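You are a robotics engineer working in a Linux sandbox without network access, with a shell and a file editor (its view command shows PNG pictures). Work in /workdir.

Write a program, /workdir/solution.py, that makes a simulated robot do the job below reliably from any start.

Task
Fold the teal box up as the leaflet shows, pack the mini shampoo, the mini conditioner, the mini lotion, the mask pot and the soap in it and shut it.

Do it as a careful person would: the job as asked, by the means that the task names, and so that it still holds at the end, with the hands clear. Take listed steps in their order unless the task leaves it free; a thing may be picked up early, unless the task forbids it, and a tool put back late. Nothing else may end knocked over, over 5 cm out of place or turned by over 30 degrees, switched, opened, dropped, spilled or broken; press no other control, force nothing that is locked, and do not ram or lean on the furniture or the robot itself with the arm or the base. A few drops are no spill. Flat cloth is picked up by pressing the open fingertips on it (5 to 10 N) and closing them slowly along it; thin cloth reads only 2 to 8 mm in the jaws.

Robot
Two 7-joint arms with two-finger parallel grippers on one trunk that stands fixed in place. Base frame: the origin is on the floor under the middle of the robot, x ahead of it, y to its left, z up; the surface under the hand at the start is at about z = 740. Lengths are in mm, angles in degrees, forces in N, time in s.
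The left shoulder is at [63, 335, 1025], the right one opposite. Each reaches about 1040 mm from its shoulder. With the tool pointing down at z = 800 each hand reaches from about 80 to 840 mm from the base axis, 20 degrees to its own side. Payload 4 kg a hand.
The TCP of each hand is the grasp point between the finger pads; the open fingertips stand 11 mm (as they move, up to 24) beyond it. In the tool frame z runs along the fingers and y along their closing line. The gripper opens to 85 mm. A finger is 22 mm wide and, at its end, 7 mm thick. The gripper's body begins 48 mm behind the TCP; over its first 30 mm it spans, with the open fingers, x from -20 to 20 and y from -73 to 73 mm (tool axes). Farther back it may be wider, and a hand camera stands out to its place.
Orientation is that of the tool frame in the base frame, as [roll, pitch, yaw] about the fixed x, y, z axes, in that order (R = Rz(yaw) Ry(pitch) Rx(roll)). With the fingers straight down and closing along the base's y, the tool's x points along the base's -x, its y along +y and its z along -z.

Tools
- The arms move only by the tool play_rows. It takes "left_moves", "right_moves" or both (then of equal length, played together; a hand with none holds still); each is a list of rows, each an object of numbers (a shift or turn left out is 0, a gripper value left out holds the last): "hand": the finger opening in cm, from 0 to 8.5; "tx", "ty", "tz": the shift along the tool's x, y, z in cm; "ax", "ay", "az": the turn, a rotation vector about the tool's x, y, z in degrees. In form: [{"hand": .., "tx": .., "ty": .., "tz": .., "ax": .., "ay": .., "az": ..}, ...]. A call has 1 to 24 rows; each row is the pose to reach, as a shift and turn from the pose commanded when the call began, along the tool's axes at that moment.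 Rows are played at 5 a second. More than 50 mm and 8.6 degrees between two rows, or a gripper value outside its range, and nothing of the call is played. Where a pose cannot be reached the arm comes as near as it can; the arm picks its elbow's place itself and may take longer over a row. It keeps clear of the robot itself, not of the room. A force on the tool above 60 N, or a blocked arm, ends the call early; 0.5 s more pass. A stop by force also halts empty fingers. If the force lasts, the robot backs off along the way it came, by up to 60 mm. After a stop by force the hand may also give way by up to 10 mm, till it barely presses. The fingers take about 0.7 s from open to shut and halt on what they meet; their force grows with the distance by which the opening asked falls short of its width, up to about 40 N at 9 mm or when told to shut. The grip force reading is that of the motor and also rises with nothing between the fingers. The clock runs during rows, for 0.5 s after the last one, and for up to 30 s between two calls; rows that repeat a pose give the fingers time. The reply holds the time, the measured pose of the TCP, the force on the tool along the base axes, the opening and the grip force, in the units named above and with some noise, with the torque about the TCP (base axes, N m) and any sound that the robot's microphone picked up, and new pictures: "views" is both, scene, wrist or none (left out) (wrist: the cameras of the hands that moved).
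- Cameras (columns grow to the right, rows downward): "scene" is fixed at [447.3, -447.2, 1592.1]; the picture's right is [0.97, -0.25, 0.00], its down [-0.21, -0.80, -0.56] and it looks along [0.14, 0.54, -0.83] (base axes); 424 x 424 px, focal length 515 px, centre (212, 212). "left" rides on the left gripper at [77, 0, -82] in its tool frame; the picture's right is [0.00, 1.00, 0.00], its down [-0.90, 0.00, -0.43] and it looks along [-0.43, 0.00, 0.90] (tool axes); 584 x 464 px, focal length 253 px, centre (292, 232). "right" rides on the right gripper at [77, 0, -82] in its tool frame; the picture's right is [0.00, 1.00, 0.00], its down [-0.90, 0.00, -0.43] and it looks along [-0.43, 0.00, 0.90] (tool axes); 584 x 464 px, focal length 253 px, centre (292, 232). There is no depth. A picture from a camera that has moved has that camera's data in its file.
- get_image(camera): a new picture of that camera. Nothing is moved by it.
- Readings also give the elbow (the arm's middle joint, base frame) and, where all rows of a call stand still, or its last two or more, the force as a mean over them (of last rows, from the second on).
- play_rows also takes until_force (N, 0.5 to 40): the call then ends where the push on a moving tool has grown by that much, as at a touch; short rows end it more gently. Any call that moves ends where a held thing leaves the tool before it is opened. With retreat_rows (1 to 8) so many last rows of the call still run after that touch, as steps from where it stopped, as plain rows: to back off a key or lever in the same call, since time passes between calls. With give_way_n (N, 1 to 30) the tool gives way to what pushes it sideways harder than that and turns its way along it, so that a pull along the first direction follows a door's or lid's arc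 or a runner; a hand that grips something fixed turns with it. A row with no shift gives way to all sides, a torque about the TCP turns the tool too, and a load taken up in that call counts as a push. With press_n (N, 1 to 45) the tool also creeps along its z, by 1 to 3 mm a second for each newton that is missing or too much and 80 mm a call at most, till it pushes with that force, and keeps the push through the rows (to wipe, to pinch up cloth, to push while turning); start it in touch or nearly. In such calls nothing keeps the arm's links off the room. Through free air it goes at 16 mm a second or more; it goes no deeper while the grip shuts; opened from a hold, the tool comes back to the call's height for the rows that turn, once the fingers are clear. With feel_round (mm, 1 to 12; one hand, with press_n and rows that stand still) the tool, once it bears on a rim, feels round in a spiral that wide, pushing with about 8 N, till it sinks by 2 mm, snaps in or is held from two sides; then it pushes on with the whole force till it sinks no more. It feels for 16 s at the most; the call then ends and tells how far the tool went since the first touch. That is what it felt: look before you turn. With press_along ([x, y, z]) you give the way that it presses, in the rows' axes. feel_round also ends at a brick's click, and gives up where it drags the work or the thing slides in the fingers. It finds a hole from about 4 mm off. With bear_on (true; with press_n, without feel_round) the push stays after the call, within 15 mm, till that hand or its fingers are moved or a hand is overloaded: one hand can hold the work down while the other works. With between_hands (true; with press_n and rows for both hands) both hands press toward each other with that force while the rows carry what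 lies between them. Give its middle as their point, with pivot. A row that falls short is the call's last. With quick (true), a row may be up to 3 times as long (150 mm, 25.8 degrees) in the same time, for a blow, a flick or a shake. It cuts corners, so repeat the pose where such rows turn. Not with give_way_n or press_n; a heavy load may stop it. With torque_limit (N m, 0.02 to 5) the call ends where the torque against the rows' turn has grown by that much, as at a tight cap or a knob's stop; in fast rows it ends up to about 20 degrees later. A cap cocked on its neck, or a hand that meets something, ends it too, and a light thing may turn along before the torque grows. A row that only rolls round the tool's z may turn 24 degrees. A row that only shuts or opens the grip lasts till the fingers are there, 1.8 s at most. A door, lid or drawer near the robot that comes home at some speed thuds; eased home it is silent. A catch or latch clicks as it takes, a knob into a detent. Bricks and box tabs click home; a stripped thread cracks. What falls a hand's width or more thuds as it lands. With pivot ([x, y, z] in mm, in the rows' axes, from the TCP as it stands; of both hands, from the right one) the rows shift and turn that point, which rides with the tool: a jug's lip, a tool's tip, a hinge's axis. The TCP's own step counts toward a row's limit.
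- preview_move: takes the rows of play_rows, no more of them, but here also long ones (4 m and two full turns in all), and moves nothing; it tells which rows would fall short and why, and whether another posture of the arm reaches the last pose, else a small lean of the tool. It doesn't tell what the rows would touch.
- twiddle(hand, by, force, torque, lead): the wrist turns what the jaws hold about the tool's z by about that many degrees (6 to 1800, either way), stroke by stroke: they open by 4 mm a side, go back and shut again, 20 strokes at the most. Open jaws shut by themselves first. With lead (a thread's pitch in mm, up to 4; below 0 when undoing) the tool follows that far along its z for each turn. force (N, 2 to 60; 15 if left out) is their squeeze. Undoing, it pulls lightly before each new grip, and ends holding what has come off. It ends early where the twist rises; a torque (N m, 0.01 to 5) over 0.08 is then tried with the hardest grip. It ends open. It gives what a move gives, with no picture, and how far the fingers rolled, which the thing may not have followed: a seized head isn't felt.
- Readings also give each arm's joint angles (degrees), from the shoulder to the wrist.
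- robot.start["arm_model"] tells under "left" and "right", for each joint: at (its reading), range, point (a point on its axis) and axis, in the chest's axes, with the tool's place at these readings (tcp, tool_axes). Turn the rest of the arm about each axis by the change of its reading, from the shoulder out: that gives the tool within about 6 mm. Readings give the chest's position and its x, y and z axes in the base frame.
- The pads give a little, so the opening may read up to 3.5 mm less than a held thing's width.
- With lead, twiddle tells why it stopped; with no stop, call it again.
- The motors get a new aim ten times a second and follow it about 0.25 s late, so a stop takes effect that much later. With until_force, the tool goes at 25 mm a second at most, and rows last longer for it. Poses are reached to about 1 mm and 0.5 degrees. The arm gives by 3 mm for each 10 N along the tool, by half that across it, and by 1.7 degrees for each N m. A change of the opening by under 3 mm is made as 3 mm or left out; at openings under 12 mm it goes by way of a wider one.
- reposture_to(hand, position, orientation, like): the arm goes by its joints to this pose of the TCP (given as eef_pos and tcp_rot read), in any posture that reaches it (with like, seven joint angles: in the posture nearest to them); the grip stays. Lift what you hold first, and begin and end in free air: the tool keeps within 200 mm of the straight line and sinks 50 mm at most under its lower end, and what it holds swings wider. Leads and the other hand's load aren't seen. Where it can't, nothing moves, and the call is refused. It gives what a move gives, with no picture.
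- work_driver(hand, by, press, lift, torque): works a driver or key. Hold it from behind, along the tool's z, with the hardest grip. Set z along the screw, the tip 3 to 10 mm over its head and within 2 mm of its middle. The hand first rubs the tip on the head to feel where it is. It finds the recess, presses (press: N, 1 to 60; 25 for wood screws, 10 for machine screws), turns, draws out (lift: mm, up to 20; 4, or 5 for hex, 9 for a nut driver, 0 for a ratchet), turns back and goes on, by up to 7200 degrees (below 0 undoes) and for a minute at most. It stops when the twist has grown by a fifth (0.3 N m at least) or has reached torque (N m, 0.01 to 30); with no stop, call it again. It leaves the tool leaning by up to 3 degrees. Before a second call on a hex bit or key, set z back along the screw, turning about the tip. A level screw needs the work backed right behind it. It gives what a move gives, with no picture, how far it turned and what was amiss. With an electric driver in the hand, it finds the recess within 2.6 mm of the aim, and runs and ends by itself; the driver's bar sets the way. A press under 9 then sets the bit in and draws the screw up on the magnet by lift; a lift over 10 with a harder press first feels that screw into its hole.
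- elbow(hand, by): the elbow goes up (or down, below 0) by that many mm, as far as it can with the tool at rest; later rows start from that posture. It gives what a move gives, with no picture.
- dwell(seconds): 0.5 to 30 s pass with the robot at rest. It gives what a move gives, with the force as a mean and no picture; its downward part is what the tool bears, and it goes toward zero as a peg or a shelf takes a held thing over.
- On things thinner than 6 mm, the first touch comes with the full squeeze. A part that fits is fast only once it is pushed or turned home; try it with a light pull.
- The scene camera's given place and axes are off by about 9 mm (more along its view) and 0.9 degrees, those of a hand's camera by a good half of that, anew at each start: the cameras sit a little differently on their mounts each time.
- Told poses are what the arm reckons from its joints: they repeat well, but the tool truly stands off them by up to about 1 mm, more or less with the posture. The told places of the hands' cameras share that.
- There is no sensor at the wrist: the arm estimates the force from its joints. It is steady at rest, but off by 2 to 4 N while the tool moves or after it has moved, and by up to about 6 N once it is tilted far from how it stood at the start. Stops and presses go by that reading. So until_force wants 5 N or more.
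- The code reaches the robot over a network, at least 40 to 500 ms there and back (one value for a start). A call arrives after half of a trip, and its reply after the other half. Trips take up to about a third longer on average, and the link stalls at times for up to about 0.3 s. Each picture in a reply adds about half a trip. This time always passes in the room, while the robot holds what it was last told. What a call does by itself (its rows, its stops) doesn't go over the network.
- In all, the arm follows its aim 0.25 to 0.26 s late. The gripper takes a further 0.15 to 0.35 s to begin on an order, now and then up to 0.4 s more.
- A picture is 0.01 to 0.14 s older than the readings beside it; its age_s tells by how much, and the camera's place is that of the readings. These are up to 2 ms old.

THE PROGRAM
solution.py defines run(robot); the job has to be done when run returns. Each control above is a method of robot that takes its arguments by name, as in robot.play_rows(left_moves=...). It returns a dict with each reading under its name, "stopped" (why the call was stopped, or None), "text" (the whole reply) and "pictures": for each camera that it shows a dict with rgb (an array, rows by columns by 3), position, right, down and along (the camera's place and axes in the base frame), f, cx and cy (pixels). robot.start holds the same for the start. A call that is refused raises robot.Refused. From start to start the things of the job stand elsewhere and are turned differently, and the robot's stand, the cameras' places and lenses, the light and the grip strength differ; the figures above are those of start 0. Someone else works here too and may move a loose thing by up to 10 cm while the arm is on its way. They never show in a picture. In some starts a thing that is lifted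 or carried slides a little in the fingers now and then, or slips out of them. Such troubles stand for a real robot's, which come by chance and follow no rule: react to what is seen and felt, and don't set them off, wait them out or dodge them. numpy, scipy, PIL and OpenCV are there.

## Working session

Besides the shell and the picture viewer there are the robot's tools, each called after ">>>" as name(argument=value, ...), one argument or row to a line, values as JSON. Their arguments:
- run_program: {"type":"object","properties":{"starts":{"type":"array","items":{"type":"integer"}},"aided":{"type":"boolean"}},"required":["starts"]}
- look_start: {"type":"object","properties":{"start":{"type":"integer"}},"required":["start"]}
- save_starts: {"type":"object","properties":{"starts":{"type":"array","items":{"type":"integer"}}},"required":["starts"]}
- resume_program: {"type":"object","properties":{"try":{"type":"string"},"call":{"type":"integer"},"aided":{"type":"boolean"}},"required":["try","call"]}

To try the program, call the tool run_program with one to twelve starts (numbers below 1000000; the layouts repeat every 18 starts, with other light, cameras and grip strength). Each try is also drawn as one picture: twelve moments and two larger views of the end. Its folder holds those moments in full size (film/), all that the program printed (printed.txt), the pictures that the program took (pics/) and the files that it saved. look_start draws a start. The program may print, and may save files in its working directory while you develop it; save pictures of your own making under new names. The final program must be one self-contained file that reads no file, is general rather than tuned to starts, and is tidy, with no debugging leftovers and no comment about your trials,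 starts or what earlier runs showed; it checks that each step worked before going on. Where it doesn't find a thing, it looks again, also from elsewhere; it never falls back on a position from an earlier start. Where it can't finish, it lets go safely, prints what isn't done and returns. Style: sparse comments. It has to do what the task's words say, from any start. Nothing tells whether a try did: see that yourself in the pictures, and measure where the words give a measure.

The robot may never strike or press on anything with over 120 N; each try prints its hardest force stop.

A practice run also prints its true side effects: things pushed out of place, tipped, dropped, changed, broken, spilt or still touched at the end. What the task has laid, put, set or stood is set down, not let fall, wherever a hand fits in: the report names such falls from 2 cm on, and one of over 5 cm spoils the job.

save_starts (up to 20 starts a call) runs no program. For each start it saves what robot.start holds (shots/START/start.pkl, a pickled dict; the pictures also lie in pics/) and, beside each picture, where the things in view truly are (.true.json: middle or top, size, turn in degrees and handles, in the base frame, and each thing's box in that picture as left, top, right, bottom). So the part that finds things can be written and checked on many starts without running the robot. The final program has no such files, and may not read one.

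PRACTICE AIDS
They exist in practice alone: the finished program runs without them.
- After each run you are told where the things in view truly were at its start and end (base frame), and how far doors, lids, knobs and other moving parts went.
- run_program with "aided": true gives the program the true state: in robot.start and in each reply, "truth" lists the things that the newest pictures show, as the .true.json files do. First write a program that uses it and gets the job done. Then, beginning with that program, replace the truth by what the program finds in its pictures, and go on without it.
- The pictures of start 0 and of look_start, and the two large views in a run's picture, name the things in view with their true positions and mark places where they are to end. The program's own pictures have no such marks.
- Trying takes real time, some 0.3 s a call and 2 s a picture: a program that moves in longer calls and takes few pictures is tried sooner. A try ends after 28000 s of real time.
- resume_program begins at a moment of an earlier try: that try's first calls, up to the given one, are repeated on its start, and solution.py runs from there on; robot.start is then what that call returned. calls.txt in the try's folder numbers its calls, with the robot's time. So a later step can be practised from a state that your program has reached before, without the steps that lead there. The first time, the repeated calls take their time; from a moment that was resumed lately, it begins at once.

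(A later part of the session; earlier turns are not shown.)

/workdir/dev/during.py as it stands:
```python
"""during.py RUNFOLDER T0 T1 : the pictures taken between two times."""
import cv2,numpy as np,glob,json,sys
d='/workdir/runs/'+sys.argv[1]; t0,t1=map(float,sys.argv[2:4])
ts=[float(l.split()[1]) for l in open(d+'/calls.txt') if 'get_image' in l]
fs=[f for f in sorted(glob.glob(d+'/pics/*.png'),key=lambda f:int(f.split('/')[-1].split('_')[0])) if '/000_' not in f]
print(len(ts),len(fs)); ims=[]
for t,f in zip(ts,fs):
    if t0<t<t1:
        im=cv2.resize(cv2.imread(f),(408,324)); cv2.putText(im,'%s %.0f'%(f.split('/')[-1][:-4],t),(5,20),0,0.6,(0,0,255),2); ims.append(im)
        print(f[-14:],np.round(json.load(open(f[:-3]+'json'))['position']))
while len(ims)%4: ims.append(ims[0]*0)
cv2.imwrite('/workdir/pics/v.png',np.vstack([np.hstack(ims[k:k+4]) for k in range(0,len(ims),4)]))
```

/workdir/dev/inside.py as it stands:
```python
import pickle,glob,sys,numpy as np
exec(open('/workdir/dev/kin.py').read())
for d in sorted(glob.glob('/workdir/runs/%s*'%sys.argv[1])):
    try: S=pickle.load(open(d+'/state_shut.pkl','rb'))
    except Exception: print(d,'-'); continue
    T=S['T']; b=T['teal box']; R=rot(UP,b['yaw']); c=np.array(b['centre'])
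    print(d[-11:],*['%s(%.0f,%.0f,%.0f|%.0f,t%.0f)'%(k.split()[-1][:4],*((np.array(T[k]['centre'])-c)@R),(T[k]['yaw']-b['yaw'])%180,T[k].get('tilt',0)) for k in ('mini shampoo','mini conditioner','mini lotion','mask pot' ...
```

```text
truly, at the start (base frame, mm): teal box middle [548.0, 80.0, 741.0], turned 54.0 degrees; mini shampoo middle [696.0, 312.0, 750.0], turned -26.0 degrees; teal box inside top [547.0, 81.0, 743.0], turned 54.0 degrees; mini conditioner middle [757.0, 440.0, 750.0], turned -31.0 degrees; mini lotion middle [409.0, -190.0, 750.0], turned -81.0 degrees; mask pot middle [493.0, 453.0, 751.0], turned -177.0 degrees; soap middle [592.0, -184.0, 750.0], turned 112.0 degrees; teal box left front ear middle [546.0, -95.0, 741.0], turned to -0.0 degrees (shut 90.0, open 0.0); teal box left side middle [464.0, -34.0, 741.0], turned to 0.0 degrees (shut 90.0, open 0.0); teal box front wall middle [631.0, 19.0, 741.0], turned to -0.0 degrees (shut 90.0, open 0.0); teal box wall top middle [654.0, 2.0, 741.0], turned to -0.0 degrees (shut 90.0, open 0.0); teal box inner wall middle [677.0, -15.0, 741.0], turned to -0.0 degrees (shut 90.0, open 0.0); teal box left back ear middle [382.0, 26.0, 741.0], turned to 0.0 degrees (shut 90.0, open 0.0); teal box back wall middle [466.0, 141.0, 741.0], turned to -0.0 degrees (shut 90.0, open 0.0); teal box right lid wing middle [463.0, 306.0, 741.0], turned to 0.0 degrees (shut 90.0, open 0.0); teal box right back ear middle [551.0, 255.0, 741.0], turned to 0.0 degrees (shut 90.0, open 0.0)
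truly, at the end (base frame, mm): teal box middle [462.0, -105.0, 741.0], turned -2.0 degrees; soap middle [545.0, -139.0, 753.0], turned -4.0 degrees; teal box wall top middle [458.0, -178.0, 793.0], turned to 88.5 degrees (shut 90.0, open 0.0); teal box lid flap middle [459.0, -169.0, 793.0], turned to 92.1 degrees (shut 90.0, open 0.0); teal box front wall middle [458.0, -182.0, 767.0], turned to 89.4 degrees (shut 90.0, open 0.0); teal box lid middle [462.0, -96.0, 803.0], turned to 84.5 degrees (shut 90.0, open 0.0); teal box left lid wing middle [350.0, -98.0, 784.0], turned to 91.1 degrees (shut 90.0, open 0.0); teal box right lid wing middle [574.0, -107.0, 784.0], turned to 88.5 degrees (shut 90.0, open 0.0); teal box left side middle [345.0, -100.0, 767.0], turned to 89.2 degrees (shut 90.0, open 0.0); teal box right side middle [578.0, -110.0, 767.0], turned to 89.2 degrees (shut 90.0, open 0.0); teal box back wall middle [465.0, -27.0, 767.0], turned to 86.8 degrees (shut 90.0, open 0.0)
truly, parts that move: teal box left front ear turns from 90 (shut) to 0 (open) degrees: -0 at the start, -70.6 to 161.9 on the way, 89.6 at the end; teal box left side turns from 90 (shut) to 0 (open) degrees: 0 at the start, -0.4 to 158.6 on the way, 89.2 at the end; teal box front wall turns from 90 (shut) to 0 (open) degrees: -0 at the start, -0.2 to 90.6 on the way, 89.4 at the end; teal box wall top turns from 90 (shut) to 0 (open) degrees: -0 at the start, -0.2 to 90.5 on the way, 88.5 at the end; teal box inner wall turns from 90 (shut) to 0 (open) degrees: -0 at the start, -0 to 137.8 on the way, 90.7 at the end; teal box left back ear turns from 90 (shut) to 0 (open) degrees: 0 at the start, -70.6 to 155.2 on the way, 89.4 at the end; teal box back wall turns from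 90 (shut) to 0 (open) degrees: -0 at the start, -0.2 to 90.5 on the way, 86.8 at the end; teal box right lid wing turns from 90 (shut) to 0 (open) degrees: 0 at the start, 0 to 156.8 on the way, 88.5 at the end
The soap slipped into the box and stays where it fell.

start 12: the program ran to its end; ended at 1128 s after 658 calls; force stops 0; side effects: none; picture: runs/067_start12/film.png
truly, at the start (base frame, mm): teal box middle [437.0, 0.0, 741.0], turned 149.0 degrees; mini shampoo middle [307.0, 234.0, 750.0], turned 142.0 degrees; teal box inside top [436.0, -1.0, 743.0], turned 149.0 degrees; mini conditioner middle [617.0, 217.0, 750.0], turned 96.0 degrees; mini lotion middle [511.0, -378.0, 750.0], turned 35.0 degrees; mask pot middle [565.0, 330.0, 751.0], turned 119.0 degrees; soap middle [495.0, -499.0, 750.0], turned -100.0 degrees; teal box left back ear middle [507.0, -160.0, 741.0], turned to 0.0 degrees (shut 90.0, open 0.0); teal box left lid wing middle [446.0, -241.0, 741.0], turned to 0.0 degrees (shut 90.0, open 0.0); teal box left side middle [559.0, -72.0, 741.0], turned to 0.0 degrees (shut 90.0, open 0.0); teal box lid middle [335.0, -171.0, 741.0], turned to -0.0 degrees (shut 90.0, open 0.0); teal box back wall middle [384.0, -88.0, 741.0], turned to -0.0 degrees (shut 90.0, open 0.0); teal box inner wall middle [518.0, 137.0, 741.0], turned to -0.0 degrees (shut 90.0, open 0.0); teal box wall top middle [504.0, 113.0, 741.0], turned to -0.0 degrees (shut 90.0, open 0.0); teal box lid flap middle [287.0, -250.0, 741.0], turned to 0.0 degrees (shut 90.0, open 0.0); teal box right front ear middle [367.0, 161.0, 741.0], turned to -0.0 degrees (shut 90.0, open 0.0)
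truly, at the end (base frame, mm): teal box inside top [459.0, 79.0, 743.0], turned -180.0 degrees; teal box wall top middle [459.0, 155.0, 793.0], turned to 88.9 degrees (shut 90.0, open 0.0); teal box front wall middle [459.0, 158.0, 767.0], turned to 89.4 degrees (shut 90.0, open 0.0); teal box lid flap middle [459.0, 146.0, 770.0], turned to 86.7 degrees (shut 90.0, open 0.0); teal box lid middle [459.0, 74.0, 792.0], turned to 93.0 degrees (shut 90.0, open 0.0); teal box right lid wing middle [348.0, 76.0, 772.0], turned to 91.1 degrees (shut 90.0, open 0.0); teal box right side middle [343.0, 80.0, 767.0], turned to 89.6 degrees (shut 90.0, open 0.0); teal box left lid wing middle [571.0, 77.0, 772.0], turned to 90.1 degrees (shut 90.0, open 0.0); teal box left side middle [576.0, 82.0, 767.0], turned to 89.4 degrees (shut 90.0, open 0.0); teal box back wall middle [460.0, 3.0, 767.0], turned to 87.6 degrees (shut 90.0, open 0.0)
truly, parts that move: teal box left back ear turns from 90 (shut) to 0 (open) degrees: 0 at the start, -69.2 to 156.2 on the way, 89.4 at the end; teal box left lid wing turns from 90 (shut) to 0 (open) degrees: 0 at the start, 0 to 159.9 on the way, 90.1 at the end; teal box left side turns from 90 (shut) to 0 (open) degrees: 0 at the start, 0 to 158.2 on the way, 89.4 at the end; teal box lid turns from 90 (shut) to 0 (open) degrees: -0 at the start, -0.7 to 93 on the way, 93 at the end; teal box back wall turns from 90 (shut) to 0 (open) degrees: -0 at the start, -0.2 to 90.5 on the way, 87.6 at the end; teal box inner wall turns from 90 (shut) to 0 (open) degrees: -0 at the start, -0 to 138.3 on the way, 90.3 at the end; teal box wall top turns from 90 (shut) to 0 (open) degrees: -0 at the start, -0.2 to 91.9 on the way, 88.9 at the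 end; teal box lid flap turns from 90 (shut) to 0 (open) degrees: 0 at the start, 0 to 113 on the way, 86.7 at the end

start 13: the program ran to its end; ended at 1146 s after 676 calls; force stops 0; side effects: none; picture: runs/067_start13/film.png
truly, at the start (base frame, mm): teal box middle [481.0, 81.0, 741.0], turned 170.0 degrees; mini shampoo middle [652.0, 458.0, 750.0], turned 122.0 degrees; teal box inside top [481.0, 79.0, 743.0], turned 170.0 degrees; mini conditioner middle [334.0, 356.0, 750.0], turned -27.0 degrees; mini lotion middle [648.0, -232.0, 750.0], turned 31.0 degrees; mask pot middle [442.0, 463.0, 751.0], turned 176.0 degrees; soap middle [471.0, -303.0, 750.0], turned 49.0 degrees; teal box right back ear middle [323.0, 6.0, 741.0], turned to 0.0 degrees (shut 90.0, open 0.0); teal box right lid wing middle [315.0, -94.0, 741.0], turned to 0.0 degrees (shut 90.0, open 0.0); teal box back wall middle [463.0, -20.0, 741.0], turned to -0.0 degrees (shut 90.0, open 0.0); teal box lid middle [445.0, -115.0, 741.0], turned to 0.0 degrees (shut 90.0, open 0.0); teal box inner wall middle [510.0, 238.0, 741.0], turned to -0.0 degrees (shut 90.0, open 0.0); teal box right side middle [341.0, 107.0, 741.0], turned to 0.0 degrees (shut 90.0, open 0.0); teal box wall top middle [505.0, 210.0, 741.0], turned to -0.0 degrees (shut 90.0, open 0.0); teal box lid flap middle [429.0, -206.0, 741.0], turned to 0.0 degrees (shut 90.0, open 0.0); teal box front wall middle [499.0, 182.0, 741.0], turned to -0.0 degrees (shut 90.0, open 0.0)
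truly, at the end (base frame, mm): teal box inside top [487.0, 76.0, 743.0], turned -179.0 degrees; teal box wall top middle [486.0, 151.0, 793.0], turned to 88.2 degrees (shut 90.0, open 0.0); teal box front wall middle [486.0, 154.0, 767.0], turned to 89.4 degrees (shut 90.0, open 0.0); teal box inner wall middle [486.0, 147.0, 768.0], turned to 91.0 degrees (shut 90.0, open 0.0); teal box lid flap middle [486.0, 143.0, 769.0], turned to 86.4 degrees (shut 90.0, open 0.0); teal box lid middle [487.0, 70.0, 791.0], turned to 93.3 degrees (shut 90.0, open 0.0); teal box right lid wing middle [375.0, 72.0, 772.0], turned to 90.3 degrees (shut 90.0, open 0.0); teal box right side middle [370.0, 76.0, 767.0], turned to 89.4 degrees (shut 90.0, open 0.0); teal box left lid wing middle [599.0, 74.0, 772.0], turned to 89.4 degrees (shut 90.0, open 0.0); teal box left side middle [604.0, 79.0, 767.0], turned to 89.4 degrees (shut 90.0, open 0.0); teal box back wall middle [488.0, 0.0, 767.0], turned to 87.6 degrees (shut 90.0, open 0.0)
truly, parts that move: teal box right back ear turns from 90 (shut) to 0 (open) degrees: 0 at the start, -71 to 156.5 on the way, 89.5 at the end; teal box right lid wing turns from 90 (shut) to 0 (open) degrees: 0 at the start, 0 to 159.3 on the way, 90.3 at the end; teal box back wall turns from 90 (shut) to 0 (open) degrees: -0 at the start, -0.2 to 90.5 on the way, 87.6 at the end; teal box lid turns from 90 (shut) to 0 (open) degrees: 0 at the start, -0.2 to 93.3 on the way, 93.3 at the end; teal box inner wall turns from 90 (shut) to 0 (open) degrees: -0 at the start, -0 to 137 on the way, 91 at the end; teal box right side turns from 90 (shut) to 0 (open) degrees: 0 at the start, 0 to 158.7 on the way, 89.4 at the end; teal box wall top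 turns from 90 (shut) to 0 (open) degrees: -0 at the start, -0.1 to 89.8 on the way, 88.2 at the end; teal box lid flap turns from 90 (shut) to 0 (open) degrees: 0 at the start, 0 to 111.5 on the way, 86.4 at the end

start 14: the program ran to its end; ended at 1135 s after 614 calls; force stops 0; side effects: none; picture: runs/067_start14/film.png
truly, at the start (base frame, mm): teal box middle [645.0, 68.0, 741.0], turned 167.0 degrees; mini shampoo middle [459.0, 281.0, 750.0], turned 106.0 degrees; teal box inside top [645.0, 67.0, 743.0], turned 167.0 degrees; mini conditioner middle [774.0, 294.0, 750.0], turned 74.0 degrees; mini lotion middle [695.0, -360.0, 750.0], turned 49.0 degrees; mask pot middle [620.0, 355.0, 751.0], turned 5.0 degrees; soap middle [540.0, -349.0, 750.0], turned 80.0 degrees; teal box lid flap middle [582.0, -217.0, 741.0], turned to 0.0 degrees (shut 90.0, open 0.0); teal box right lid wing middle [473.0, -101.0, 741.0], turned to 0.0 degrees (shut 90.0, open 0.0); teal box lid middle [602.0, -126.0, 741.0], turned to 0.0 degrees (shut 90.0, open 0.0); teal box right front ear middle [529.0, 199.0, 741.0], turned to -0.0 degrees (shut 90.0, open 0.0); teal box right back ear middle [484.0, 0.0, 741.0], turned to 0.0 degrees (shut 90.0, open 0.0); teal box back wall middle [623.0, -32.0, 741.0], turned to -0.0 degrees (shut 90.0, open 0.0); teal box right side middle [506.0, 99.0, 741.0], turned to 0.0 degrees (shut 90.0, open 0.0); teal box left lid wing middle [729.0, -158.0, 741.0], turned to 0.0 degrees (shut 90.0, open 0.0); teal box wall top middle [674.0, 196.0, 741.0], turned to -0.0 degrees (shut 90.0, open 0.0)
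truly, at the end (base frame, mm): teal box middle [512.0, 70.0, 741.0], turned -180.0 degrees; mini shampoo middle [468.0, 37.0, 753.0], turned -90.0 degrees; teal box inside top [512.0, 68.0, 743.0], turned -180.0 degrees; mini conditioner middle [564.0, 35.0, 753.0], turned -90.0 degrees; mini lotion middle [608.0, 65.0, 782.0], turned 92.0 degrees; mask pot middle [620.0, 355.0, 751.0], turned 5.0 degrees; soap middle [604.0, -410.0, 750.0], turned 78.0 degrees; teal box lid flap middle [513.0, -149.0, 888.0], turned to 62.9 degrees (shut 90.0, open 0.0); teal box wall top middle [512.0, 144.0, 793.0], turned to 89.0 degrees (shut 90.0, open 0.0); teal box front wall middle [512.0, 147.0, 767.0], turned to 89.4 degrees (shut 90.0, open 0.0); teal box inner wall middle [512.0, 140.0, 768.0], turned to 90.2 degrees (shut 90.0, open 0.0); teal box right lid wing middle [401.0, -90.0, 838.0], turned to 91.7 degrees (shut 90.0, open 0.0); teal box lid middle [513.0, -100.0, 821.0], turned to 0.2 degrees (shut 90.0, open 0.0); teal box right side middle [396.0, 70.0, 767.0], turned to 89.2 degrees (shut 90.0, open 0.0); teal box left lid wing middle [625.0, -89.0, 838.0], turned to 90.0 degrees (shut 90.0, open 0.0); teal box left side middle [629.0, 70.0, 767.0], turned to 89.2 degrees (shut 90.0, open 0.0)
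truly, parts that move: teal box lid flap turns from 90 (shut) to 0 (open) degrees: 0 at the start, 0 to 112.1 on the way, 62.9 at the end; teal box right lid wing turns from 90 (shut) to 0 (open) degrees: 0 at the start, -0.1 to 159.5 on the way, 91.7 at the end; teal box lid turns from 90 (shut) to 0 (open) degrees: 0 at the start, -0.1 to 3.1 on the way, 0.2 at the end; teal box right front ear turns from 90 (shut) to 0 (open) degrees: -0 at the start, -71.6 to 156.4 on the way, 89.6 at the end; teal box right back ear turns from 90 (shut) to 0 (open) degrees: 0 at the start, -71.5 to 158 on the way, 89.6 at the end; teal box back wall turns from 90 (shut) to 0 (open) degrees: -0 at the start, -0.5 to 89.7 on the way, 40.4 at the end; teal box right side turns from 90 (shut) to 0 (open) degrees: 0 at the start, -0.2 to 158.9 on the way, 89.2 at the end; teal box left lid wing turns from 90 (shut) to 0 (open) degrees: 0 at the start, 0 to 158.7 on the way, 90 at the end

start 15: the program ran to its end; ended at 998 s after 531 calls; force stops 0; side effects: mini conditioner was let fall 5 cm into its place; picture: runs/067_start15/film.png
truly, at the start (base frame, mm): teal box middle [467.0, 4.0, 741.0], turned 171.0 degrees; mini shampoo middle [490.0, 259.0, 750.0], turned 160.0 degrees; teal box inside top [467.0, 2.0, 743.0], turned 171.0 degrees; mini conditioner middle [589.0, 248.0, 750.0], turned -102.0 degrees; mini lotion middle [713.0, -424.0, 750.0], turned 31.0 degrees; mask pot middle [339.0, 216.0, 751.0], turned -103.0 degrees; soap middle [482.0, -406.0, 750.0], turned -176.0 degrees; teal box inner wall middle [491.0, 161.0, 741.0], turned to -0.0 degrees (shut 90.0, open 0.0); teal box wall top middle [487.0, 133.0, 741.0], turned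 to -0.0 degrees (shut 90.0, open 0.0); teal box front wall middle [482.0, 105.0, 741.0], turned to -0.0 degrees (shut 90.0, open 0.0); teal box lid flap middle [423.0, -285.0, 741.0], turned to 0.0 degrees (shut 90.0, open 0.0); teal box lid middle [437.0, -193.0, 741.0], turned to 0.0 degrees (shut 90.0, open 0.0); teal box left lid wing middle [567.0, -216.0, 741.0], turned to 0.0 degrees (shut 90.0, open 0.0); teal box left front ear middle [623.0, 84.0, 741.0], turned to -0.0 degrees (shut 90.0, open 0.0); teal box right front ear middle [342.0, 126.0, 741.0], turned to -0.0 degrees (shut 90.0, open 0.0); teal box back wall middle [452.0, -97.0, 741.0], turned to -0.0 degrees (shut 90.0, open 0.0)
truly, at the end (base frame, mm): teal box middle [459.0, 64.0, 741.0], turned 178.0 degrees; mini shampoo middle [411.0, 31.0, 753.0], turned 87.0 degrees; teal box inside top [459.0, 62.0, 743.0], turned 178.0 degrees; mini conditioner middle [517.0, 183.0, 750.0], turned 85.0 degrees; mini lotion middle [713.0, -424.0, 750.0], turned 31.0 degrees; mask pot middle [367.0, 338.0, 751.0], turned -103.0 degrees; soap middle [516.0, -440.0, 750.0], turned 176.0 degrees; teal box wall top middle [462.0, 137.0, 793.0], turned to 87.5 degrees (shut 90.0, open 0.0); teal box front wall middle [462.0, 141.0, 767.0], turned to 89.4 degrees (shut 90.0, open 0.0); teal box inner wall middle [461.0, 134.0, 768.0], turned to 91.7 degrees (shut 90.0, open 0.0); teal box left front ear middle [549.0, 134.0, 767.0], turned to 89.6 degrees (shut 90.0, open 0.0); teal box left side middle [575.0, 59.0, 767.0], turned to 89.1 degrees (shut 90.0, open 0.0); teal box lid flap middle [450.0, -157.0, 886.0], turned to 62.6 degrees (shut 90.0, open 0.0); teal box right side middle [342.0, 68.0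, 767.0], turned to 90.0 degrees (shut 90.0, open 0.0); teal box left back ear middle [544.0, -13.0, 767.0], turned to 89.8 degrees (shut 90.0, open 0.0); teal box back wall middle [455.0, -32.0, 758.0], turned to 39.8 degrees (shut 90.0, open 0.0)
truly, parts that move: teal box inner wall turns from 90 (shut) to 0 (open) degrees: -0 at the start, -0 to 137.5 on the way, 91.7 at the end; teal box wall top turns from 90 (shut) to 0 (open) degrees: -0 at the start, -0.1 to 90.4 on the way, 87.5 at the end; teal box front wall turns from 90 (shut) to 0 (open) degrees: -0 at the start, -0.2 to 90.6 on the way, 89.4 at the end; teal box lid flap turns from 90 (shut) to 0 (open) degrees: 0 at the start, 0 to 111.4 on the way, 62.6 at the end; teal box lid turns from 90 (shut) to 0 (open) degrees: 0 at the start, -3.1 to 3.8 on the way, 0.3 at the end; teal box left lid wing turns from 90 (shut) to 0 (open) degrees: 0 at the start, 0 to 156.8 on the way, 90.1 at the end; teal box left front ear turns from 90 (shut) to 0 (open) degrees: -0 at the start, -68.2 to 158.8 on the way, 89.6 at the end; teal box right front ear turns from 90 (shut) to 0 (open) degrees: -0 at the start, -72.4 to 158.5 on the way, 89.6 at the end

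start 16: the program ran to its end; ended at 905 s after 613 calls; force stops 0; side effects: mini conditioner was let fall 3 cm into its place; picture: runs/067_start16/film.png
truly, at the start (base frame, mm): teal box middle [461.0, 36.0, 741.0], turned 18.0 degrees; mini shampoo middle [617.0, 510.0, 750.0], turned 77.0 degrees; teal box inside top [460.0, 38.0, 743.0], turned 18.0 degrees; mini conditioner middle [316.0, 460.0, 750.0], turned 149.0 degrees; mini lotion middle [555.0, -266.0, 750.0], turned -82.0 degrees; mask pot middle [578.0, 344.0, 751.0], turned 94.0 degrees; soap middle [433.0, -300.0, 750.0], turned 125.0 degrees; teal box right lid wing middle [524.0, 269.0, 741.0], turned to 0.0 degrees (shut 90.0, open 0.0); teal box lid middle [400.0, 226.0, 741.0], turned to 0.0 degrees (shut 90.0, open 0.0); teal box right back ear middle [565.0, 177.0, 741.0], turned to 0.0 degrees (shut 90.0, open 0.0); teal box lid flap middle [372.0, 314.0, 741.0], turned to 0.0 degrees (shut 90.0, open 0.0); teal box back wall middle [430.0, 134.0, 741.0], turned to -0.0 degrees (shut 90.0, open 0.0); teal box left front ear middle [357.0, -105.0, 741.0], turned to -0.0 degrees (shut 90.0, open 0.0); teal box left side middle [325.0, -7.0, 741.0], turned to 0.0 degrees (shut 90.0, open 0.0); teal box front wall middle [492.0, -61.0, 741.0], turned to -0.0 degrees (shut 90.0, open 0.0); teal box wall top middle [501.0, -89.0, 741.0], turned to -0.0 degrees (shut 90.0, open 0.0)
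truly, at the end (base frame, mm): teal box middle [456.0, -61.0, 741.0], turned 0.0 degrees; mini shampoo middle [409.0, -28.0, 753.0], turned 90.0 degrees; teal box inside top [456.0, -59.0, 743.0], turned 0.0 degrees; mini conditioner middle [548.0, -24.0, 780.0], turned 90.0 degrees; mini lotion middle [566.0, -331.0, 750.0], turned -82.0 degrees; soap middle [432.0, -375.0, 750.0], turned 126.0 degrees; teal box wall top middle [456.0, -135.0, 793.0], turned to 88.0 degrees (shut 90.0, open 0.0); teal box right side middle [573.0, -60.0, 767.0], turned to 89.1 degrees (shut 90.0, open 0.0); teal box right lid wing middle [567.0, 99.0, 838.0], turned to 89.2 degrees (shut 90.0, open 0.0); teal box right front ear middle [544.0, -134.0, 767.0], turned to 89.6 degrees (shut 90.0, open 0.0); teal box right back ear middle [544.0, 13.0, 767.0], turned to 90.0 degrees (shut 90.0, open 0.0); teal box inner wall middle [456.0, -131.0, 768.0], turned to 91.2 degrees (shut 90.0, open 0.0); teal box front wall middle [456.0, -138.0, 767.0], turned to 89.4 degrees (shut 90.0, open 0.0); teal box lid middle [455.0, 109.0, 821.0], turned to 0.2 degrees (shut 90.0, open 0.0); teal box back wall middle [455.0, 35.0, 758.0], turned to 40.3 degrees (shut 90.0, open 0.0); teal box lid flap middle [455.0, 158.0, 888.0], turned to 63.3 degrees (shut 90.0, open 0.0)
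truly, parts that move: teal box right lid wing turns from 90 (shut) to 0 (open) degrees: 0 at the start, 0 to 157.1 on the way, 89.2 at the end; teal box lid turns from 90 (shut) to 0 (open) degrees: 0 at the start, -0.1 to 3.6 on the way, 0.2 at the end; teal box right back ear turns from 90 (shut) to 0 (open) degrees: 0 at the start, -60.7 to 158.5 on the way, 90 at the end; teal box lid flap turns from 90 (shut) to 0 (open) degrees: 0 at the start, 0 to 113.7 on the way, 63.3 at the end; teal box back wall turns from 90 (shut) to 0 (open) degrees: -0 at the start, -0.2 to 90.5 on the way, 40.3 at the end; teal box left front ear turns from 90 (shut) to 0 (open) degrees: -0 at the start, -72.8 to 161.9 on the way, 89.6 at the end; teal box left side turns from 90 (shut) to 0 (open) degrees: 0 at the start, 0 to 159.3 on the way, 89.1 at the end; teal box front wall turns from 90 (shut) to 0 (open) degrees: -0 at the start, -0.2 to 90.5 on the way, 89.4 at the end
```

```bash
cd /workdir/runs; for d in 067*; do echo "## $d"; sed -n '/===== pack/,$p' $d/log.txt | grep -E '!!|FAILED|DONE|BAD' | grep -v "Slipped\|FAULT drop" | sed 's/   !! //; s/mini //; s/mask //' | cut -c1-70 | uniq | head -24 | tr '\n' ';' ; echo; done; cd ../dev; python3 inside.py 067
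```

```text
## 067_start0
LIES shampoo (53,-183,10) tilt 2;LIES conditioner (-43,-20,13) tilt 178;LIES lotion (-168,-26,10) tilt 2;DRAW lotion (-167,-25) clearance -10;LIES pot (-15,-94,21) tilt 87;DRAW pot (-15,-90) clearance -19;LIES soap (-55,-21,13) tilt 180;DRAW soap (-54,-21) clearance -6;Trouble the lid does not stay shut;===== FAILED 706   File "solution.py", line 1743, in attempt;
## 067_start1
LIES shampoo (42,-17,13) tilt 178;LIES conditioner (-54,-50,13) tilt 1;DRAW conditioner (-52,-50) clearance -14;LIES lotion (-186,9,10) tilt 178;LIES pot (-16,-40,14) tilt 0;LIES soap (-182,281,10) tilt 0;===== DONE 656 1129.7;
## 067_start10
LIES shampoo (52,-13,13) tilt 178;LIES conditioner (-44,-23,13) tilt 2;LIES lotion (-139,-13,41) tilt 73;DRAW lotion (-137,-9) clearance -41;DRAW lotion (-175,-26) clearance -4;LIES pot (-15,-29,14) tilt 180;LIES soap (-82,-21,13) tilt 0;===== DONE 654 1222.9;
## 067_start11
LIES shampoo (172,37,10) tilt 2;DRAW shampoo (170,38) clearance -9;LIES conditioner (162,26,10) tilt 2;DRAW conditioner (160,27) clearance -18;LIES lotion (-51,-17,13) tilt 2;LIES pot (101,-22,24) tilt 87;DRAW pot (102,-21) clearance -13;LIES soap (71,-8,13) tilt 180;DRAW soap (69,-6) clearance -11;Stuck the soap cannot be gripped;Trouble the lid does not stay shut;===== FAILED 805   File "solution.py", line 1743, in attempt;
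## 067_start12
LIES shampoo (53,-39,13) tilt 2;DRAW shampoo (54,-41) clearance -5;LIES conditioner (-38,-126,10) tilt 178;LIES lotion (-70,-27,13) tilt 2;DRAW lotion (-68,-29) clearance -1;LIES pot (-117,-270,11) tilt 0;LIES soap (-159,-17,10) tilt 0;DRAW soap (-160,-18) clearance -3;===== DONE 655 1125.7;
## 067_start13
LIES shampoo (52,-216,10) tilt 2;LIES conditioner (-60,-49,13) tilt 2;DRAW conditioner (-56,-48) clearance -13;LIES lotion (-67,-25,13) tilt 2;LIES pot (-15,-16,14) tilt 180;LIES soap (-61,-21,24) tilt 158;DRAW soap (-62,-20) clearance -5;===== DONE 673 1143.9;
## 067_start14
LIES shampoo (-10,-239,10) tilt 178;LIES conditioner (-42,15,13) tilt 178;LIES lotion (-95,5,42) tilt 55;Lost the lotion is not to be seen from close by;OutOfReach the right hand cannot reach [649.  49. 955.];===== FAILED 611   File "solution.py", line 1396, in pick;
## 067_start15
LIES shampoo (41,3,13) tilt 178;LIES conditioner (-55,-116,10) tilt 178;Stuck the conditioner cannot be gripped;===== FAILED 528   File "solution.py", line 1656, in pack;
## 067_start16
LIES shampoo (70,22,13) tilt 2;DRAW shampoo (69,22) clearance -0;LIES conditioner (92,37,40) tilt 50;Lost the conditioner is not to be seen from close by;===== FAILED 610   File "solution.py", line 1636, in pack_one;
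## 067_start2
LIES shampoo (50,-45,13) tilt 2;DRAW shampoo (50,-46) clearance -10;LIES conditioner (-43,16,13) tilt 178;LIES lotion (-199,12,10) tilt 178;LIES pot (-15,-229,11) tilt 0;Lost the pot is not to be seen;===== FAILED 685   File "solution.py", line 1396, in pick;
## 067_start3
LIES shampoo (62,-229,10) tilt 178;DRAW shampoo (64,-229) clearance -4;LIES conditioner (-56,-45,13) tilt 2;DRAW conditioner (-53,-46) clearance -10;LIES lotion (-71,-25,13) tilt 2;DRAW lotion (-68,-26) clearance -2;LIES pot (-16,-37,14) tilt 0;Lost the pot is not to be seen;===== FAILED 701   File "solution.py", line 1396, in pick;
## 067_start5
LIES shampoo (40,-20,13) tilt 178;LIES conditioner (-46,-31,13) tilt 2;DRAW conditioner (-44,-38) clearance -2;LIES lotion (-85,-22,37) tilt 43;DRAW lotion (-70,-28) clearance -4;DRAW lotion (-69,-26) clearance -2;Stuck the lotion cannot be gripped;LIES pot (-15,-17,14) tilt 180;DRAW pot (-13,-16) clearance -10;LIES soap (-79,-21,33) tilt 4;DRAW soap (-73,-21) clearance -16;DRAW soap (-79,12) clearance -14;DRAW soap (-74,18) clearance -12;DRAW soap (-74,18) clearance -11;DRAW soap (-75,18) clearance -10;DRAW soap (-75,19) clearance -10;Stuck the soap cannot be gripped;DRAW lotion (-69,-27) clearance -9;DRAW lotion (-72,-24) clearance -6;DRAW lotion (-72,-22) clearance -6;Stuck the lotion cannot be gripped;===== DONE 927 1411.1;
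/067_start0 sham(46,34,12|90,t2) cond(-50,35,12|90,t178) loti(74,-23,12|90,t2) pot(10,-21,23|7,t87) soap(-72,-21,12|0,t180)
/067_start1 sham(45,33,12|90,t178) cond(-52,34,12|90,t2) loti(55,-23,12|90,t178) pot(-11,-21,13|94,t0) soap(-72,-21,12|179,t0)
067_start10 sham(46,35,12|90,t178) cond(-50,37,12|87,t2) loti(58,-23,12|90,t2) pot(-16,-21,13|169,t180) soap(-75,-22,12|179,t0)
067_start11 sham(-47,38,12|88,t2) cond(47,36,12|89,t2) loti(-57,-22,12|89,t2) pot(14,-22,13|81,t180) soap(84,-29,12|0,t180)
067_start12 sham(48,32,12|90,t2) cond(-50,32,12|89,t178) loti(56,-23,12|90,t2) pot(-17,-23,13|153,t0) soap(-75,-24,12|0,t0)
067_start13 sham(46,34,12|90,t2) cond(-53,38,12|88,t2) loti(66,-22,12|90,t2) pot(3,-22,13|2,t180) soap(-75,-22,12|179,t180)
/workdir/runs/067_start14 -
/workdir/runs/067_start15 -
/workdir/runs/067_start16 -
/workdir/runs/067_start2 -
/workdir/runs/067_start3 -
/067_start5 sham(46,33,12|90,t178) cond(-45,60,12|94,t2) loti(-73,-22,12|68,t2) pot(-8,-22,13|110,t180) soap(-60,19,12|177,t0)/workdir/dev/inside.py:4: DeprecationWarning: Pickle, copy, and deepcopy support will be removed from itertools in Python 3.14.
  try: S=pickle.load(open(d+'/state_shut.pkl','rb'))
```

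```bash
cd /workdir/runs; f(){ echo "## $1"; n=$(grep -n "FAULT drop $2" 067_start$1/log.txt | tail -1 | cut -d: -f1); sed -n "$n,+$3p" 067_start$1/log.txt | cut -c1-150 | grep -v "rest>travel\|together\|Slipped"; }; f 1 mask 28; f 2 mask 24; f 3 mask 24
```

```text
## 1
   !! FAULT drop mask pot (-12,-66,73) d=-6
518 t916 pack_one>stow:1932 L(-13,-15,70)g57 pot(476,110,754,0)
519 t918 pack_one>stow:1933 L(-13,-16,66)g12 
520 t919 after_slip>after_slip:1466 L(-13,-16,129)g12 
521 t922 after_slip>after_slip:1467 L(-13,-16,137)g70 
   522 FIND mask pot 0.78 at(473,111,0) err(-3,1,0)
   !! LIES mask pot (-16,-40,14) tilt 0
524 t926 approach>travel:231 L(-13,-41,215)g70 
   525 FIND mask pot 0.54 at(475,108,0) err(-1,-2,0)
527 t928 approach>travel:231 L(-15,-37,215)g70 
   528 FIND mask pot 0.51 at(475,108,0) err(-1,-2,0)
530 t930 approach>travel:231 L(-15,-38,215)g70 
   531 FIND mask pot 0.49 at(475,108,0) err(-1,-2,0)
533 t933 approach>travel:231 L(-15,-38,215)g70 
   534 FIND mask pot 0.49 at(475,108,0) err(-1,-2,0)
536 t935 approach>travel:231 L(-15,-38,215)g70 
   537 FIND mask pot 0.53 at(475,109,0) err(-1,-1,0)
539 t938 approach>travel:231 L(-15,-39,215)g70 
   540 FIND mask pot 0.57 at(475,108,0) err(-1,-2,0)
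541 t939 pick>travel:231 L(-16,-38,100)g55 
542 t940 pack_one>pick:1406 L(-15,-38,61)g55 
543 t943 pick>touch:247 L(-16,-38,10)g55 
## 2
   !! FAULT drop mask pot (-12,-102,74) d=30
529 t875 pack_one>stow:1932 L(-11,-53,71)g57 pot(453,304,751,0)
530 t877 pack_one>stow:1933 L(-11,-53,67)g12 
531 t879 after_slip>after_slip:1466 L(-11,-52,129)g12 
532 t881 after_slip>after_slip:1467 L(-11,-52,136)g70 
   533 FIND mask pot 0.05 at(450,128,0) err(-3,-176,0)
   !! LIES mask pot (-15,-229,11) tilt 0
535 t883 travel>settle:197 R(3,414,220) 
536 t887 approach>travel:231 L(-10,-53,215)g70 
   537 FIND mask pot 0.12 at(450,128,0) err(-3,-176,0)
   542 FIND mask pot 0.18
   545 FIND mask pot 0.16
   548 FIND mask pot 0.17
   551 FIND mask pot 0.16
   554 FIND mask pot 0.16
## 3
   !! FAULT drop mask pot (-12,-66,73) d=-6
539 t915 pack_one>stow:1932 L(-13,-15,71)g57 pot(470,111,754,0)
540 t917 pack_one>stow:1933 L(-12,-15,66)g12 
541 t919 after_slip>after_slip:1466 L(-12,-16,130)g12 
542 t921 after_slip>after_slip:1467 L(-12,-16,137)g70 
   543 FIND mask pot 0.52 at(467,112,0) err(-3,1,0)
   !! LIES mask pot (-16,-37,14) tilt 0
545 t925 approach>travel:231 L(-13,-38,215)g70 
   546 FIND mask pot 0.25 at(467,112,0) err(-3,1,0)
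   551 FIND mask pot 0.25
   554 FIND mask pot 0.13
   557 FIND mask pot 0.18
   560 FIND mask pot 0.18
   563 FIND mask pot 0.15
   566 FIND mask pot 0.10
```

```bash
cd /workdir/runs; sed -n '/^543 /,/^562 /p' 067_start1/log.txt | cut -c1-170; cd ../dev; python3 during.py 067_start2 880 925
```

```text
543 t943 pick>touch:247 L(-16,-38,10)g55 
544 t945 pack_one>pick:1408 L(-15,-38,10)F(3,0,5)g43 x=464 y=67 shampoo(418,35,753,178) conditioner(514,32,753,2) lotion(410,92,753,178)
545 t947 stow>stow:1619 L(-16,-38,77)g43 pot(476,110,821,0)
546 t950 stow>stow:1620 L(-16,-37,77)g43 
547 t951 stow>stow:1621 L(-13,-21,74)g43 pot(473,92,818,0)
   549 SEE ok 62/97 0.1s err(-2,2,0)  
550 t952 stow>settle:197 L(-12,-21,75)g43 
551 t956 lower>touch:247 L(-11,-22,14)g43 pot(475,90,758,0)
552 t957 set_down>touch:247 L(-12,-22,11)g43 STOP:stopped in row 1 (left hand): the force on the tool changed by as much pot(475,90,755,0)
553 t959 stow>set_down:1443 L(-12,-22,13)g52 bw=39 y=69 shampoo(418,38,753,178)
554 t961 stow>set_down:1444 L(-13,-21,100)g52 
555 t962 look_inside>travel:231 L(-0,-4,135)g70 
   556 FIND mini shampoo 0.86 at(414,38,-2) err(-4,-0,-180)
   556 FIND mini conditioner 1.06 at(514,34,-2) err(-1,-0,0)
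   556 FIND mini lotion 0.95 at(406,95,-2) err(-4,1,-180)
   556 FIND mask pot 1.12 at(473,92,0) err(-2,1,0)
557 t966 rest>travel:231 L(30,-270,220) 
558 t968 approach>travel:231 R(87,497,99)g70 q(18,23,47,128,-27,40,35) 
559 t968 travel>settle:197 R(84,495,100)g70 q(19,23,47,128,-27,39,34) 
560 t970 travel>settle:197 R(85,495,100)g70 q(19,23,47,128,-27,40,34) 
   561 FIND soap 1.07 at(360,-426,167) err(-1,-1,0)
562 t972 pick>travel:231 R(85,497,100)g60 q(19,23,48,127,-26,40,34) 
168 168
s/586_left.png [528. 127. 974.]
s/590_left.png [ 449.   51. 1053.]
s/594_left.png [ 546.  290. 1171.]
/595_right.png [ 546. -289. 1169.]
s/597_left.png [ 491.  216. 1171.]
/598_right.png [ 491. -216. 1170.]
s/600_left.png [ 430.  224. 1171.]
/601_right.png [ 430. -224. 1170.]
s/603_left.png [ 491.  216. 1171.]
/604_right.png [ 492. -216. 1170.]
s/606_left.png [ 546.  291. 1172.]
/607_right.png [ 546. -290. 1170.]
s/609_left.png [ 491.  363. 1171.]
/610_right.png [ 491. -363. 1169.]
s/618_left.png [ 548.  291. 1170.]
/619_right.png [ 546. -289. 1170.]
s/621_left.png [ 493.  364. 1170.]
/622_right.png [ 491. -363. 1170.]
```

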